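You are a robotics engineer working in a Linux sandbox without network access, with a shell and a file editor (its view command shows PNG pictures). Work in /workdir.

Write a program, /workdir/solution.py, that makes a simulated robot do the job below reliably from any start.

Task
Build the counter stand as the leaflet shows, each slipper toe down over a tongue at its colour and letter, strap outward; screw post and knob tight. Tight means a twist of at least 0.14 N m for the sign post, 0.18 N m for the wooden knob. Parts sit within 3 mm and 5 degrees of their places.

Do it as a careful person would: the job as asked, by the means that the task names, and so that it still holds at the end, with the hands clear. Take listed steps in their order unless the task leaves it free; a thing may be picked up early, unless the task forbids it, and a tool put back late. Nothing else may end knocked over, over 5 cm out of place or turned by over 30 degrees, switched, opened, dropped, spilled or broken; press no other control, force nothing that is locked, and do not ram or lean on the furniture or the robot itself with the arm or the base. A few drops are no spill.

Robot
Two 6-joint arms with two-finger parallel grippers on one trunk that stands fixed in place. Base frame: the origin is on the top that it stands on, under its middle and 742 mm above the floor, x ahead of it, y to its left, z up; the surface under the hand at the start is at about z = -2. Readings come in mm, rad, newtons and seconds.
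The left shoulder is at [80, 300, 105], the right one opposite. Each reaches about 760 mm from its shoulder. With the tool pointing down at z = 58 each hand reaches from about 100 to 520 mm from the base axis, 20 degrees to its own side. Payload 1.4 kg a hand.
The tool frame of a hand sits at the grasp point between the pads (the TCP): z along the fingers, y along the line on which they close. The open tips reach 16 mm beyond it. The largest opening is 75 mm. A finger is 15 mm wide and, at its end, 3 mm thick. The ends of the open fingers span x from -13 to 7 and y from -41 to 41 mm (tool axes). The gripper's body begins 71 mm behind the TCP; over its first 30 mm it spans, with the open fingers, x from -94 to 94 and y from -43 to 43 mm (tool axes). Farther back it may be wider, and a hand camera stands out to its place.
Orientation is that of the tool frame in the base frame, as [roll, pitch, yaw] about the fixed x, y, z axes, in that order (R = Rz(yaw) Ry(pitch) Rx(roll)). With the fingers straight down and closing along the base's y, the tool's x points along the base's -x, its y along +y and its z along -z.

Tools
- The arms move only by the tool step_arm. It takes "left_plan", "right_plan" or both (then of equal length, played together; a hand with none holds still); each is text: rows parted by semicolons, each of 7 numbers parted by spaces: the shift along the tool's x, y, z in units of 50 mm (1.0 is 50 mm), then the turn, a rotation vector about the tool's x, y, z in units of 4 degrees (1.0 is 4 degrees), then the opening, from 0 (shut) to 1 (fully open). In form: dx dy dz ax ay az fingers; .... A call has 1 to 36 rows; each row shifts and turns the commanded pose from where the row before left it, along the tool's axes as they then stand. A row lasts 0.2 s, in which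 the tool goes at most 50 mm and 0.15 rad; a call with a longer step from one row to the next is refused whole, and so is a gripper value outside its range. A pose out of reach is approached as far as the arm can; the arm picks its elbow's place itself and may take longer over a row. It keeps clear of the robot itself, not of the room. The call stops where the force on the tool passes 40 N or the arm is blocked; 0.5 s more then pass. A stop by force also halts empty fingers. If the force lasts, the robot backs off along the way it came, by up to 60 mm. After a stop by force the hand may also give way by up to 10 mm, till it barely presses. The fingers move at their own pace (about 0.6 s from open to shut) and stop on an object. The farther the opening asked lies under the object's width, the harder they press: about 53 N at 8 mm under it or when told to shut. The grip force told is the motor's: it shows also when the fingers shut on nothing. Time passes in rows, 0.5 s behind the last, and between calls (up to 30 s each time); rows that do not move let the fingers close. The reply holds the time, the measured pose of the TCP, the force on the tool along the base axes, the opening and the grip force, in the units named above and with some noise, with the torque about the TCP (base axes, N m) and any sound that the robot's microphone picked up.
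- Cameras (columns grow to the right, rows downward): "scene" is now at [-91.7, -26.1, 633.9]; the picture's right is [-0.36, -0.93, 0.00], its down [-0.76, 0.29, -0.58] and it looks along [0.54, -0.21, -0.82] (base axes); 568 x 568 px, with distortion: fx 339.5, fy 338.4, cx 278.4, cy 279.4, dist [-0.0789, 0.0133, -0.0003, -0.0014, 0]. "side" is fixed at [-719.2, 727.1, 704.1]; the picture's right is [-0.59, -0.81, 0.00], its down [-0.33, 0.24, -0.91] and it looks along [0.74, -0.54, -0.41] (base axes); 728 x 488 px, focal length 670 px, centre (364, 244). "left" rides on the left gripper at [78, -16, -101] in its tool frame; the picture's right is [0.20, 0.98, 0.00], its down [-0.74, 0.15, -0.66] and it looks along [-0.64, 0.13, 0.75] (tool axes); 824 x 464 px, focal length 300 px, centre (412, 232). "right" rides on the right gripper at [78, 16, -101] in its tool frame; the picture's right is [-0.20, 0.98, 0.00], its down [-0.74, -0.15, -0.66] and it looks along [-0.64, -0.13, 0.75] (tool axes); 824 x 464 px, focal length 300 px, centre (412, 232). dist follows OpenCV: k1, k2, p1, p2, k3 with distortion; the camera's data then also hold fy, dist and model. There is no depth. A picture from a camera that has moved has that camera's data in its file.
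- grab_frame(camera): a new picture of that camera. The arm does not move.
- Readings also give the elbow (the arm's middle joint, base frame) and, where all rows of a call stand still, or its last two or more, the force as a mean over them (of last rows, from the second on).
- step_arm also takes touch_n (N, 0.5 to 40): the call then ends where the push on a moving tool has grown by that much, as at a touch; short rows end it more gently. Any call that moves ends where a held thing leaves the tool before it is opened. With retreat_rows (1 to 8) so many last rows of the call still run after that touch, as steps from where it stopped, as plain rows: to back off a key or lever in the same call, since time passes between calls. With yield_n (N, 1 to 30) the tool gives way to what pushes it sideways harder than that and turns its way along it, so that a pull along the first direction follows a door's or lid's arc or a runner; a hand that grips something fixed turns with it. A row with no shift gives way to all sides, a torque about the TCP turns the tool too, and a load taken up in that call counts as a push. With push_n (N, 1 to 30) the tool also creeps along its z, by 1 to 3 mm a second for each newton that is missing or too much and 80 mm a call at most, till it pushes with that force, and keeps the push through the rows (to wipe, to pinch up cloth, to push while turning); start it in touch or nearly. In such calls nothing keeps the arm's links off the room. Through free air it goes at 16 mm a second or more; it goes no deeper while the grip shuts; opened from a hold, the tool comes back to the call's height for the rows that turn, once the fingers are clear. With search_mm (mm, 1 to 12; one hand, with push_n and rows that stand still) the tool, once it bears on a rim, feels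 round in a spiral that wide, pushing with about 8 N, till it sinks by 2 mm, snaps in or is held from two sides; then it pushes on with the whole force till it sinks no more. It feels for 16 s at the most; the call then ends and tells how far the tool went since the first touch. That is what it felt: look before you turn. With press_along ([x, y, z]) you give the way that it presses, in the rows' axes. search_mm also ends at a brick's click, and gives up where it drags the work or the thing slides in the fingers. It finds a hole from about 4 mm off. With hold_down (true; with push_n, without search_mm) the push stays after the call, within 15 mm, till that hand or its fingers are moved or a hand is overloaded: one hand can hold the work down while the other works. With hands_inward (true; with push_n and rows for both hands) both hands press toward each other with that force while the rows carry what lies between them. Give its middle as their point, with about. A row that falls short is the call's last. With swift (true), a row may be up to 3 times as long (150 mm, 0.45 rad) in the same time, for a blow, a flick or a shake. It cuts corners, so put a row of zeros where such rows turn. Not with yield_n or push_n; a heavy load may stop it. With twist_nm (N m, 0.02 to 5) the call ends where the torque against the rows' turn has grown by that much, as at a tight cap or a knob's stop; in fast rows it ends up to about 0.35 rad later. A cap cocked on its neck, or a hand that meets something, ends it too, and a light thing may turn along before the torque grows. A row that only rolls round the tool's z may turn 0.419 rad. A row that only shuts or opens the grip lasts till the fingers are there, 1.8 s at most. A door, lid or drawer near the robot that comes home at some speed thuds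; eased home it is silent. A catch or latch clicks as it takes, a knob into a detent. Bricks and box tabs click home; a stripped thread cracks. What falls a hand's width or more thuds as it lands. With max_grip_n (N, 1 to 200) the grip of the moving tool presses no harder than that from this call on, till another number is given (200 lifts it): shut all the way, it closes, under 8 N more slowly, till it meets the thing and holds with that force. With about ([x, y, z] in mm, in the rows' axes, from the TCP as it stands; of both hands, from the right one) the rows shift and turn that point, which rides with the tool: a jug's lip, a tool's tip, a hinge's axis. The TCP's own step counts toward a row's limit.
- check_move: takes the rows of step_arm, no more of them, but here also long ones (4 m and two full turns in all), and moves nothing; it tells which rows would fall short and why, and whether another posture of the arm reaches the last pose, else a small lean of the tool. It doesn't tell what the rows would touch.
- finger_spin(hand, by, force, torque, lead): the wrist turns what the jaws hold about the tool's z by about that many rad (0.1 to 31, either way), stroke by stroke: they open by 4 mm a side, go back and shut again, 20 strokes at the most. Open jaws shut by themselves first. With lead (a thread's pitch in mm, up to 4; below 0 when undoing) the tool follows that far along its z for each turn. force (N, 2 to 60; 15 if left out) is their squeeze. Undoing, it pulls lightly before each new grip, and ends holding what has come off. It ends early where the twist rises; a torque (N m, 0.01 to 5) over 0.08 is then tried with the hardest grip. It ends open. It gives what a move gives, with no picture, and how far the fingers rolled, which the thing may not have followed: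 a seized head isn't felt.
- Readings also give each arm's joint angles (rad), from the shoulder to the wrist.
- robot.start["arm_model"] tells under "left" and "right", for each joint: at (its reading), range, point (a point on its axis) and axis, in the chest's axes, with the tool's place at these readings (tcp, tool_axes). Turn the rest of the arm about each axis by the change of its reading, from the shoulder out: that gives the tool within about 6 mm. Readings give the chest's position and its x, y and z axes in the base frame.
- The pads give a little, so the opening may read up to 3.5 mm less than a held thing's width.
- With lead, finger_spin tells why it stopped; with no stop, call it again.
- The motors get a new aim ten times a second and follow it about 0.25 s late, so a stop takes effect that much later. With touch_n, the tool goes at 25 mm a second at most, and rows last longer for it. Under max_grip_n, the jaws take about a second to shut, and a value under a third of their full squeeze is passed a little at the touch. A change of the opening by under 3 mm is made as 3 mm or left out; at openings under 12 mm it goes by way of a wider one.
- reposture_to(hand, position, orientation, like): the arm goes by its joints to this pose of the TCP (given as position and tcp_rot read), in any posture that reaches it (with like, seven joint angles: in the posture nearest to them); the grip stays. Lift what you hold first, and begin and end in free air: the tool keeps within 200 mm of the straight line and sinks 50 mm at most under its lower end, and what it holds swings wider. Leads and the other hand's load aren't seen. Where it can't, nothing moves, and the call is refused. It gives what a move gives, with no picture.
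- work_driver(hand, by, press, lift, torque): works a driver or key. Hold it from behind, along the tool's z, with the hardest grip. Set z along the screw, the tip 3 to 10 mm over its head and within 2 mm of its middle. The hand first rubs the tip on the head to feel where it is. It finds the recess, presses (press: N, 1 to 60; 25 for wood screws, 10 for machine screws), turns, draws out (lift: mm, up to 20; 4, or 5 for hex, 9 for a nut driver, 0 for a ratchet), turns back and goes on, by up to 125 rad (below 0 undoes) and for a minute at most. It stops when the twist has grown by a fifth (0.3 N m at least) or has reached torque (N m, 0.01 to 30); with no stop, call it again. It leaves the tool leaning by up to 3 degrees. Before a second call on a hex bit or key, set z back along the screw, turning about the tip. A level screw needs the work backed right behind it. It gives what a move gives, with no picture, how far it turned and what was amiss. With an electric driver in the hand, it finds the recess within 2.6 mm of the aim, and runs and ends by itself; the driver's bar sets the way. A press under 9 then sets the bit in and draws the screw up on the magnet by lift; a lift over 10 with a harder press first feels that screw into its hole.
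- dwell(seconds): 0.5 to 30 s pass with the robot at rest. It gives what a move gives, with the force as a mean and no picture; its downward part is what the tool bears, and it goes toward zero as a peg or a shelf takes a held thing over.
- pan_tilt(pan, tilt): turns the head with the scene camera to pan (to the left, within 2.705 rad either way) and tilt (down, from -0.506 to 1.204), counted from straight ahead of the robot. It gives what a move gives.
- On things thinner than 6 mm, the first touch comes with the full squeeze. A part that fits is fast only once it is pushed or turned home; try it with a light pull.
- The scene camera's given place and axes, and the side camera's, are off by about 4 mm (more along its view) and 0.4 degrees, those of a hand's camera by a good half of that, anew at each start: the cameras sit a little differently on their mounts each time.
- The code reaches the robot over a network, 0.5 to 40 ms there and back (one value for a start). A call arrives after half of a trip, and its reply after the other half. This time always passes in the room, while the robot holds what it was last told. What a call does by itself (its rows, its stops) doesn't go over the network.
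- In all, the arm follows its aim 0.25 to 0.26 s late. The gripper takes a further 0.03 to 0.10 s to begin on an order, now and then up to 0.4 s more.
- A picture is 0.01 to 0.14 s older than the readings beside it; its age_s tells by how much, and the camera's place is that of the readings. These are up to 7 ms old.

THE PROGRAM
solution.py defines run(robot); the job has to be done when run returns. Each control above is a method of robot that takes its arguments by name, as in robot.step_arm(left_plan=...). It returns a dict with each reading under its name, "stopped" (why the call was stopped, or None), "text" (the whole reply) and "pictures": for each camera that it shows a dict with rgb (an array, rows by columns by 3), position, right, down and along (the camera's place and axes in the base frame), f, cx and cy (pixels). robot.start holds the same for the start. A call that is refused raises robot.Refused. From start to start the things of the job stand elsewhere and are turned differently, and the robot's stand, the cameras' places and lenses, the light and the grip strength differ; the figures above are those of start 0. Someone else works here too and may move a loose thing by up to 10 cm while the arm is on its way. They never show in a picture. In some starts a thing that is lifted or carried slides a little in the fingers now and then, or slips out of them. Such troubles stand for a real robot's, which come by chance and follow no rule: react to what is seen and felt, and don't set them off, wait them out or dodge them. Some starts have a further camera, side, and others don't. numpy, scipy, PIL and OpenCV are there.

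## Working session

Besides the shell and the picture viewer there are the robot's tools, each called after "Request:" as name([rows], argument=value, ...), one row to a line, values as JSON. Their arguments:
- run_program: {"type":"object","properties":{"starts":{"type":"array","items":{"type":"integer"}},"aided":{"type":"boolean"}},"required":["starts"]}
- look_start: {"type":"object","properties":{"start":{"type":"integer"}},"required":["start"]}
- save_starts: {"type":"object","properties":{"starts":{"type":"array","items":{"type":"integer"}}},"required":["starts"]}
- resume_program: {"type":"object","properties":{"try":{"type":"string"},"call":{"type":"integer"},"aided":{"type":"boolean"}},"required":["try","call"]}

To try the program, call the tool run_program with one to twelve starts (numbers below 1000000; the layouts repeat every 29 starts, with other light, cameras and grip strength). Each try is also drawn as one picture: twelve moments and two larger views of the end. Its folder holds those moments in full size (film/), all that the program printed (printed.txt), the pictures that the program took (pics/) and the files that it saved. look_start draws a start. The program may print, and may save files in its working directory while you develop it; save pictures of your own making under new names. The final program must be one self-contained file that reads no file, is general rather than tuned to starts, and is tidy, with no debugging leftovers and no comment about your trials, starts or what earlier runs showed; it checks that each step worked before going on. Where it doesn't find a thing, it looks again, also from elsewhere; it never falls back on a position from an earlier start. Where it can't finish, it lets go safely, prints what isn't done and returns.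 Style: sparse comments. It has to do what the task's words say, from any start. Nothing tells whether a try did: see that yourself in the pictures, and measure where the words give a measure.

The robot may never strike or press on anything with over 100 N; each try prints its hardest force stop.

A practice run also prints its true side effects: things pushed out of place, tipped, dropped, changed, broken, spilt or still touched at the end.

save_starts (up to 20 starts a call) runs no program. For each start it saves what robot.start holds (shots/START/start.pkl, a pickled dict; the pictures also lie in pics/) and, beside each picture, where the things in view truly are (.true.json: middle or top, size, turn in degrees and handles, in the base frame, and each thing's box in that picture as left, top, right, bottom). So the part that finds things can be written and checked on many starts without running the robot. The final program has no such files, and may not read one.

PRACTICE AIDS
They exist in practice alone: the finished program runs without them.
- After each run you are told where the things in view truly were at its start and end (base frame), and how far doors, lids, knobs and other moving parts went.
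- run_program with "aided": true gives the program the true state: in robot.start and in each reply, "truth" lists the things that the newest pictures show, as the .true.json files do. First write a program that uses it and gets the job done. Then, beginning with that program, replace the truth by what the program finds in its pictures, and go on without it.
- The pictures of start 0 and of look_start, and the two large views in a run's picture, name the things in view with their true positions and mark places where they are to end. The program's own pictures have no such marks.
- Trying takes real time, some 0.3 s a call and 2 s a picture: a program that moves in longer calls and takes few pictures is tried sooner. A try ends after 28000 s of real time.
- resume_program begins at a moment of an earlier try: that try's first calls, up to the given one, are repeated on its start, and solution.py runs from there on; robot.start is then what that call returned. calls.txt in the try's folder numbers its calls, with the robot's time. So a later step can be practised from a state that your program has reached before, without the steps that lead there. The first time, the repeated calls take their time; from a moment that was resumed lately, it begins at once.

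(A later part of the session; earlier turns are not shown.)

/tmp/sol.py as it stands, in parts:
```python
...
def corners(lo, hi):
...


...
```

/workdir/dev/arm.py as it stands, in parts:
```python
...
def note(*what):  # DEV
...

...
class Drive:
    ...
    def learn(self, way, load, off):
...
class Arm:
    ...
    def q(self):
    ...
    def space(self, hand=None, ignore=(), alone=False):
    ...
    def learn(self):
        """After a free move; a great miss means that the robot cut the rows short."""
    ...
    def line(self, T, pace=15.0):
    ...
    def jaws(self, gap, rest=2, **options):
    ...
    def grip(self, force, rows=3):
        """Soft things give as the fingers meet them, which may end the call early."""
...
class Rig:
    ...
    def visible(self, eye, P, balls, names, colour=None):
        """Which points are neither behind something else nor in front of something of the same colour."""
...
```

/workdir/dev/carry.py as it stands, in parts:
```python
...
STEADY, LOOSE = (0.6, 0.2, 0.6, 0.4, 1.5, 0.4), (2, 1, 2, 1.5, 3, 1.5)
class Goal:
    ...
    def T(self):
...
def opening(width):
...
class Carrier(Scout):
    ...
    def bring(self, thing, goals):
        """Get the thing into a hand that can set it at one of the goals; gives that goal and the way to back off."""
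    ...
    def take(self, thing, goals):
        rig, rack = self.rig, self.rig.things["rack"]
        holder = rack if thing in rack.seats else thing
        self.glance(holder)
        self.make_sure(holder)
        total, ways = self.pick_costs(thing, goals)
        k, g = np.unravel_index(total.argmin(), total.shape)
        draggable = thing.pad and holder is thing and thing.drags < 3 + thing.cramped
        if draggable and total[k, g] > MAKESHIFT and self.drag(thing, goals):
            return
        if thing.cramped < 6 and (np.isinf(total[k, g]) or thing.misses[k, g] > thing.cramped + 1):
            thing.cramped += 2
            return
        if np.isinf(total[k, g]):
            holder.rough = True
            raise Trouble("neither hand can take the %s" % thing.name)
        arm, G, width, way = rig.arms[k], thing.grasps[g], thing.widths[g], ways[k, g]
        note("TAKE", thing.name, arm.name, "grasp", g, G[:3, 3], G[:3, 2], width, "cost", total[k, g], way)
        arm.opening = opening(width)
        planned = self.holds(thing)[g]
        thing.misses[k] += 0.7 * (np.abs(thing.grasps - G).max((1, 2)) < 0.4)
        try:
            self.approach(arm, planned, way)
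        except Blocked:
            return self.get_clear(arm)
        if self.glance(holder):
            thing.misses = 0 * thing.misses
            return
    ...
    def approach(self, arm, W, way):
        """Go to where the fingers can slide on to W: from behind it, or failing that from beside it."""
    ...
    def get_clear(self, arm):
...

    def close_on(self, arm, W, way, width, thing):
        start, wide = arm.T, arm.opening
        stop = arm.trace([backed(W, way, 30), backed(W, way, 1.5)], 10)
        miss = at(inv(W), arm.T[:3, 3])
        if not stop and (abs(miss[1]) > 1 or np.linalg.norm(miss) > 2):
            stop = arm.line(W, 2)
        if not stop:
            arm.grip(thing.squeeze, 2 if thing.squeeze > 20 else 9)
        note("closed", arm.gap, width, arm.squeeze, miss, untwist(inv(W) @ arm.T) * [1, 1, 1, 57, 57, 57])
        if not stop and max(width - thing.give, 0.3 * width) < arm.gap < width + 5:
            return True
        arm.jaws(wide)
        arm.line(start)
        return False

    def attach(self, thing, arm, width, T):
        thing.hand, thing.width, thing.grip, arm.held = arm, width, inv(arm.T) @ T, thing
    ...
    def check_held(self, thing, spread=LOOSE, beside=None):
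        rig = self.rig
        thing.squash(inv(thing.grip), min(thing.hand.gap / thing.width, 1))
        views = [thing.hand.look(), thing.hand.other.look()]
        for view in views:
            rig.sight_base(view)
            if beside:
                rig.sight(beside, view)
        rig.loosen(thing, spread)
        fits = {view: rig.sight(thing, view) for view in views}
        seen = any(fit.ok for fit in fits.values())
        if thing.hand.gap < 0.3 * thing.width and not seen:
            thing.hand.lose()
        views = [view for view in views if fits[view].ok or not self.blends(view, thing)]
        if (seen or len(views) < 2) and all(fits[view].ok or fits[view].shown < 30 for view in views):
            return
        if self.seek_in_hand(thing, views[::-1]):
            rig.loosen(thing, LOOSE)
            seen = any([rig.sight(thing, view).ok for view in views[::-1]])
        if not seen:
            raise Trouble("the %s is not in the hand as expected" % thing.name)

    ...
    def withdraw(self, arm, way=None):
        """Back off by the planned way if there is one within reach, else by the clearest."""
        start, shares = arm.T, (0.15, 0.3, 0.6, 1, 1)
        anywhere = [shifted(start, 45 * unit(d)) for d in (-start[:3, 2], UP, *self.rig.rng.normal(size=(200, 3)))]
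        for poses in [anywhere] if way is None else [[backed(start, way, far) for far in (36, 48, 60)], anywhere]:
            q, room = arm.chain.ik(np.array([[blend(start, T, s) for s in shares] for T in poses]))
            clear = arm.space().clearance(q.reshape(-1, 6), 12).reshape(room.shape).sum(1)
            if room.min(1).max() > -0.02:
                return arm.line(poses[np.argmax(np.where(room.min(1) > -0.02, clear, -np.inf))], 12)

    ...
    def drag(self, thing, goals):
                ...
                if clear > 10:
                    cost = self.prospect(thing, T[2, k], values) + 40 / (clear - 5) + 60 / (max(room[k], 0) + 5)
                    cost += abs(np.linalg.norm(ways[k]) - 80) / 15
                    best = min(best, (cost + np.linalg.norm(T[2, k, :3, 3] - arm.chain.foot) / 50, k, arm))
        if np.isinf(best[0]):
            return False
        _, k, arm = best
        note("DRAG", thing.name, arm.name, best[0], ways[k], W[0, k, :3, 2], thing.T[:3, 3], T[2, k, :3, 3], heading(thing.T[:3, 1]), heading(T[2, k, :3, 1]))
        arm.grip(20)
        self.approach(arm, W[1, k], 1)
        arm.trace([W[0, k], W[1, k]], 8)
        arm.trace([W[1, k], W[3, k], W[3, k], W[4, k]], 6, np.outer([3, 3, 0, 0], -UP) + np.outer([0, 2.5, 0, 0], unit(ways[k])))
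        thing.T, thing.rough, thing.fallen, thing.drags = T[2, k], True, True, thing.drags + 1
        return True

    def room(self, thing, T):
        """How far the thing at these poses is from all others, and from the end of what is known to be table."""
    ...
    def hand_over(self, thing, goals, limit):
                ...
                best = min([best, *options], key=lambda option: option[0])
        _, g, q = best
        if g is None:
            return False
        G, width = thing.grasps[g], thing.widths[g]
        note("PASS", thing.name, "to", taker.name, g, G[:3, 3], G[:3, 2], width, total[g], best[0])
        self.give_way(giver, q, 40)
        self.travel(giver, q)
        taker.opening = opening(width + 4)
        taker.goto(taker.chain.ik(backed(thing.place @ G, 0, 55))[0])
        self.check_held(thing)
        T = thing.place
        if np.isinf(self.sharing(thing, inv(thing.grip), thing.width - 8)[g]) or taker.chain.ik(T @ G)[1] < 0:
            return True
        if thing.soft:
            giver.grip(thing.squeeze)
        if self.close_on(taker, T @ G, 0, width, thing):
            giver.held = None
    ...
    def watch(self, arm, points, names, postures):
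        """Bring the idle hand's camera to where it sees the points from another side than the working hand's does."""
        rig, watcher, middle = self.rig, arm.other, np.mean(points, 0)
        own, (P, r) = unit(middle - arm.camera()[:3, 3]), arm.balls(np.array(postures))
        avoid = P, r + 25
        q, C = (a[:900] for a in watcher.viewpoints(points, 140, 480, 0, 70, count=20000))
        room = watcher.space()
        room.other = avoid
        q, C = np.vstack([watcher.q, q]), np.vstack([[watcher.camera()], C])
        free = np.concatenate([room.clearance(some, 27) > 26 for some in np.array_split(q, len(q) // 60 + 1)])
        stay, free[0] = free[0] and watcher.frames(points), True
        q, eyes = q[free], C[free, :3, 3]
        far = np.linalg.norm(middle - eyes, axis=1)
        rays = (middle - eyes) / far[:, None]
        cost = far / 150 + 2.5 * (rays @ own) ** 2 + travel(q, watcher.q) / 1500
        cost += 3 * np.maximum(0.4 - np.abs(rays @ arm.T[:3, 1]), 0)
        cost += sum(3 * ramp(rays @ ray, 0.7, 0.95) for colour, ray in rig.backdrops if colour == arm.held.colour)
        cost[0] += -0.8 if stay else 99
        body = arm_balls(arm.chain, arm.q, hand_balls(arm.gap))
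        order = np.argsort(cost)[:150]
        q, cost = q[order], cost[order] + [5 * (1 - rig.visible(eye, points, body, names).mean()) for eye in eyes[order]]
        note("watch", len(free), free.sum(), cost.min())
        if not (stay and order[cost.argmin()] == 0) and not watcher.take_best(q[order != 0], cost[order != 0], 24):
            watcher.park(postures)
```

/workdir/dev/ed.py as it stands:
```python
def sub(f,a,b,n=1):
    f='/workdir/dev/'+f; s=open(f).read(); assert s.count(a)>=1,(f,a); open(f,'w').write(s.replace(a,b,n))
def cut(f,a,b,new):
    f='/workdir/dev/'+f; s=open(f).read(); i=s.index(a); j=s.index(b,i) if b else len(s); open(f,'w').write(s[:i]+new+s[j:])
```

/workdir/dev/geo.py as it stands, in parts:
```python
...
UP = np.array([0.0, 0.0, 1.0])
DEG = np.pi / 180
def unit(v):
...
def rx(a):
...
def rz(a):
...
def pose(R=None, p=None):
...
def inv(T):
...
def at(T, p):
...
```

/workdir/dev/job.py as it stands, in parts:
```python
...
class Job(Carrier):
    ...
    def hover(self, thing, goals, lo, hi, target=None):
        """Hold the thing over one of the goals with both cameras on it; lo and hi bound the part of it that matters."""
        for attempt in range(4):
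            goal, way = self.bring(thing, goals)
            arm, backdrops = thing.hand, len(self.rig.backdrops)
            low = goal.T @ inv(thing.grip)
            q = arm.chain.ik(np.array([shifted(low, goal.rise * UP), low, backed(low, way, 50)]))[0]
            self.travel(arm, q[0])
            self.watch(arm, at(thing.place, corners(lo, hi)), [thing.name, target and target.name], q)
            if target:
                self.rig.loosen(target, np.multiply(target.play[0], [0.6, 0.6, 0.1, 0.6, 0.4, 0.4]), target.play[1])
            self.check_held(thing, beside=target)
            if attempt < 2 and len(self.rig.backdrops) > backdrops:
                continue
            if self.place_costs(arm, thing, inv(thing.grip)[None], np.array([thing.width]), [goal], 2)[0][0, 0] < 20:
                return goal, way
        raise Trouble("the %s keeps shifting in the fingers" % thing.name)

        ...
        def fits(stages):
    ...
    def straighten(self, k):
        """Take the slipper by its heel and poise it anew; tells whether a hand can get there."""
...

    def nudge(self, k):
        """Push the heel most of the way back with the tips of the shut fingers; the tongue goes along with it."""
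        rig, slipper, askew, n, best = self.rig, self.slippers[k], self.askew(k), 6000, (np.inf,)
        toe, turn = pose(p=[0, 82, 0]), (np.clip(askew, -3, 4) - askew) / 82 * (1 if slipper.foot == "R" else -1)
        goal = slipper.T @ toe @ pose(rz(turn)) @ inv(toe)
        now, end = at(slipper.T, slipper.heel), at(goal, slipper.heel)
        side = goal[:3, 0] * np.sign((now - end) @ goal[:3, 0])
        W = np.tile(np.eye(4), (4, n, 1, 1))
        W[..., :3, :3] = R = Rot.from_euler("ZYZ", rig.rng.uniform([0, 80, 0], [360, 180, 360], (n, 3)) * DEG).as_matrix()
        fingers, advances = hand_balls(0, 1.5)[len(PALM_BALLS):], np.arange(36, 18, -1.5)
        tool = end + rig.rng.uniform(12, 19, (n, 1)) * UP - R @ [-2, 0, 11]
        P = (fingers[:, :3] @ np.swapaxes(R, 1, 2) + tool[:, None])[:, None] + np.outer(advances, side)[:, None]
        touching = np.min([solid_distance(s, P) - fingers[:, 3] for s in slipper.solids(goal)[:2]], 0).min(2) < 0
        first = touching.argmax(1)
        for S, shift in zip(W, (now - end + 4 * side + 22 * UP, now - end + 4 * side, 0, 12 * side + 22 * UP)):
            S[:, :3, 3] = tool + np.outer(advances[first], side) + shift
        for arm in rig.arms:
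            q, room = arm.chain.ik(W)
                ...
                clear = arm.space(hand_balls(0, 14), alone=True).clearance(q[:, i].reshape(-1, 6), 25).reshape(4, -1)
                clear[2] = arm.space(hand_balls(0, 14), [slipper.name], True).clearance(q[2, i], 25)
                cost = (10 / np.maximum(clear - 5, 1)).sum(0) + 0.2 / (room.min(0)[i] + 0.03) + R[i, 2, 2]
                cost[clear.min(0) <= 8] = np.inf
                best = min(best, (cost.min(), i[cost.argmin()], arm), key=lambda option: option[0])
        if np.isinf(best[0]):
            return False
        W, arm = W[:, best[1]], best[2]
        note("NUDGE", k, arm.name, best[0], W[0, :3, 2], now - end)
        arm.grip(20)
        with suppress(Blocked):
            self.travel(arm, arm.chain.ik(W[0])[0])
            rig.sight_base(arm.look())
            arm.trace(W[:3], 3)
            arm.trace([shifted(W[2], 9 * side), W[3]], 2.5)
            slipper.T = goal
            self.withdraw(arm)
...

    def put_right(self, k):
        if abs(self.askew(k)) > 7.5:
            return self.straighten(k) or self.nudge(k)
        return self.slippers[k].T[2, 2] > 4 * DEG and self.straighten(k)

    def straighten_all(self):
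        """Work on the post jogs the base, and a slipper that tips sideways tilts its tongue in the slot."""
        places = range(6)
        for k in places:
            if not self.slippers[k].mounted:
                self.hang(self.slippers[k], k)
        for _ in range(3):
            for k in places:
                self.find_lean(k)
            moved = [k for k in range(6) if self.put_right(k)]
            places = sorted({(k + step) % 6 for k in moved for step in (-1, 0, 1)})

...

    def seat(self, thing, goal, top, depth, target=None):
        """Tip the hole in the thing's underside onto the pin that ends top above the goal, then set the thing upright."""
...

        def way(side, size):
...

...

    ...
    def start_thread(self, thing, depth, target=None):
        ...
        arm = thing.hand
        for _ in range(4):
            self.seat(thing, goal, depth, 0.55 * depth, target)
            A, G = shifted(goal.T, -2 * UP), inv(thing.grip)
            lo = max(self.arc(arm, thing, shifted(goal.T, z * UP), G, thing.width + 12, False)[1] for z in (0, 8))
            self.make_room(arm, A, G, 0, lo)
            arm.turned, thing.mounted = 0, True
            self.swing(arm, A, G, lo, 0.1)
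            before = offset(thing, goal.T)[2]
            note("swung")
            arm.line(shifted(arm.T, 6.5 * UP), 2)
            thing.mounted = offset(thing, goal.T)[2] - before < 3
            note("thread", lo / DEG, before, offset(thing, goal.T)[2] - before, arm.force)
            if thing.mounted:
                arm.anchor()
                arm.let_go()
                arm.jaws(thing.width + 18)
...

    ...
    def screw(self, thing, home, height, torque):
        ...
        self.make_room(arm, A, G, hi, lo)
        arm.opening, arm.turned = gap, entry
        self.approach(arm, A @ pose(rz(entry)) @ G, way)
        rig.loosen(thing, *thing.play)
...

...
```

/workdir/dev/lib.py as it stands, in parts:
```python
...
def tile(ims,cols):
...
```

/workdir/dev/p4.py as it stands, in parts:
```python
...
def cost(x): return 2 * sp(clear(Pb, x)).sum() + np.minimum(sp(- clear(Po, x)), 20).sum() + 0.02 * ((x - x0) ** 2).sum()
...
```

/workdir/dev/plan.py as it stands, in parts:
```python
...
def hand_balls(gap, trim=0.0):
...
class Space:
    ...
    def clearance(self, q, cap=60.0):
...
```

```bash
cd /workdir/dev; cat > e.py <<'E'
from ed import *
# a rod that slides along itself shows it only at its ends
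sub('carry.py','''        if (seen or len(views) < 2) and all(fits[view].ok or fits[view].shown < 30 for view in views):
            return
''','''        # A rod that has slid along itself shows it only at its ends.
        need = 0.9 if isinstance(thing, Post) and spread is LOOSE else 0
        if (seen or len(views) < 2) and all(fits[v].ok and fits[v].share > need or fits[v].shown < 30 for v in views):
            return
''')
sub('carry.py','''        if not stop and (abs(miss[1]) > 1 or np.linalg.norm(miss) > 2):
            stop = arm.line(W, 2)
''','''        if not stop and (abs(miss[1]) > 1 or np.linalg.norm(miss) > 2):
            stop = np.linalg.norm(miss) > 13 or arm.line(W, 2)
''')
sub('carry.py','''        arm.jaws(wide)
        arm.line(start)
        return False
''','''        arm.jaws(wide)
        arm.line(start)
        arm.learn()
        return False
''')
sub('carry.py','''            clear = arm.space().clearance(q.reshape(-1, 6), 12).reshape(room.shape).sum(1)
''','''            clear = arm.space().clearance(q.reshape(-1, 6), 12).reshape(room.shape).sum(1)
            clear += arm.space(hand_balls(0)).clearance(q[:, -1], 4) / 2
''')
sub('carry.py','''    def close_on(self''','''    def set_jaws(self, arm, gap):
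        """Have the empty fingers go to that gap, once nothing lies between them."""
        for _ in range(2):
            if gap < arm.gap and min(arm.space(hand_balls(g)).clearance(arm.q)[0] for g in np.linspace(gap, arm.gap, 4)) < 2:
                self.withdraw(arm)
        arm.opening = gap
        if not gap:
            arm.grip(20)

    def close_on(self''')
sub('carry.py','''        arm.opening = opening(width)
        planned =''','''        self.set_jaws(arm, opening(width))
        planned =''')
sub('carry.py','''        arm.grip(20)
        self.approach(arm, W[1, k], 1)''','''        self.set_jaws(arm, 0)
        self.approach(arm, W[1, k], 1)''')
sub('carry.py','''        taker.opening = opening(width + 4)
''','''        self.set_jaws(taker, opening(width + 4))
''')
sub('job.py','''        arm.grip(20)
        with suppress(Blocked):''','''        self.set_jaws(arm, 0)
        with suppress(Blocked):''')
sub('job.py','''        arm.opening, arm.turned = gap, entry
''','''        self.set_jaws(arm, gap)
        arm.turned = entry
''')
cut('job.py','''        k, g = np.unravel_index(total.argmin(), total.shape)
        if np.isinf(total[k, g]):
            return None
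''','''    def seat(''','''        for _ in range(4):
            k, g = np.unravel_index(total.argmin(), total.shape)
            if np.isinf(total[k, g]):
                break
            arm, ways = self.rig.arms[k], prices[k, :, 1, g]
            self.set_jaws(arm, opening(widths[g]))
            with suppress(Blocked):
                self.approach(arm, stages[0] @ grasps[g], ways[0])
                return arm, g, ways
            total[k] += 3 * (np.abs(grasps - grasps[g]).max((1, 2)) < 0.4)
            for arm in self.rig.arms:
                self.get_clear(arm)
        return None

''')
# nudge in any direction
cut('job.py','''    def nudge(self, k):''','''        W = np.tile(np.eye(4), (4, n, 1, 1))''','''    def nudge(self, slipper, turn):
        """Turn the slipper so about its toe by pushing the heel with the tips of the shut fingers."""
        rig, toe, n, best = self.rig, pose(p=[0, 82, 0]), 6000, (np.inf,)
        goal = slipper.T @ toe @ pose(turn) @ inv(toe)
        now, end = at(slipper.T, slipper.heel), at(goal, slipper.heel)
        side = unit((now - end) * [1, 1, 0])
''')
sub('job.py','''np.arange(36, 18, -1.5)''','''np.arange(36, 3, -1.5)''')
sub('job.py','''note("NUDGE", k, arm.name''','''note("NUDGE", slipper.name, arm.name''')
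cut('job.py','''    def put_right(self, k):''','''    def straighten_all(''','''    def put_right(self, k):
        """A push to the side stops short of the middle, since the tongue goes along with the slipper."""
        slipper, askew = self.slippers[k], self.askew(k)
        if slipper.T[2, 2] > 4 * DEG:
            turn = rx(-slipper.T[2, 2] - 3 * DEG)
        elif abs(askew) > 7.5:
            turn = rz((np.clip(askew, -3, 4) - askew) / 82 * (1 if slipper.foot == "R" else -1))
        else:
            return False
        return self.straighten(k) or self.nudge(slipper, turn)

''')
# watch more of the part
sub('job.py','''            self.watch(arm, at(thing.place, corners(lo, hi)), [thing.name, target and target.name], q)
''','''            self.watch(arm, at(thing.place, points), [thing.name, target and target.name], q)
''')
sub('job.py','''        for attempt in range(4):
            goal, way = self.bring(thing, goals)
''','''        third = (hi[2] - lo[2]) / 3 * UP
        points = np.vstack([corners(lo, hi), corners(lo + third, hi - third)])
        for attempt in range(4):
            goal, way = self.bring(thing, goals)
''')
sub('carry.py','''        q, cost = q[order], cost[order] + [5 * (1 - rig.visible(eye, points, body, names).mean()) for eye in eyes[order]]
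''','''        q, cost = q[order], cost[order]
        for weight, colour in ((4, None), (2, arm.held.colour)):
            cost += [weight * (1 - rig.visible(eye, points, body, names, colour).mean()) for eye in eyes[order]]
''')
E
python3 e.py; grep -n "def corners" -A4 *.py | head; grep -n "def shifted" -A6 geo.py; grep -h " seat [0-9]" ../runs/04[345]*/log.txt | awk '{print $3}' | sort -n | uniq -c | tr '\n' ' '
```

```text
models.py:16:def corners(lo, hi):
models.py-17-    return np.array([[x, y, z] for x in (lo[0], hi[0]) for y in (lo[1], hi[1]) for z in (lo[2], hi[2])], float)
models.py-18-
models.py-19-
models.py-20-def ring(radius, z, n):
81:def shifted(T, d):
82-    return pose(T[:3, :3], T[:3, 3] + d)
83-
84-
85-def heading(v):
86-    return float(np.arctan2(v[1], v[0]))
87-
    109 0      22 1      12 2       7 3       6 4       4 5       4 6       3 7       3 8       3 9       3 10       3 11 
```

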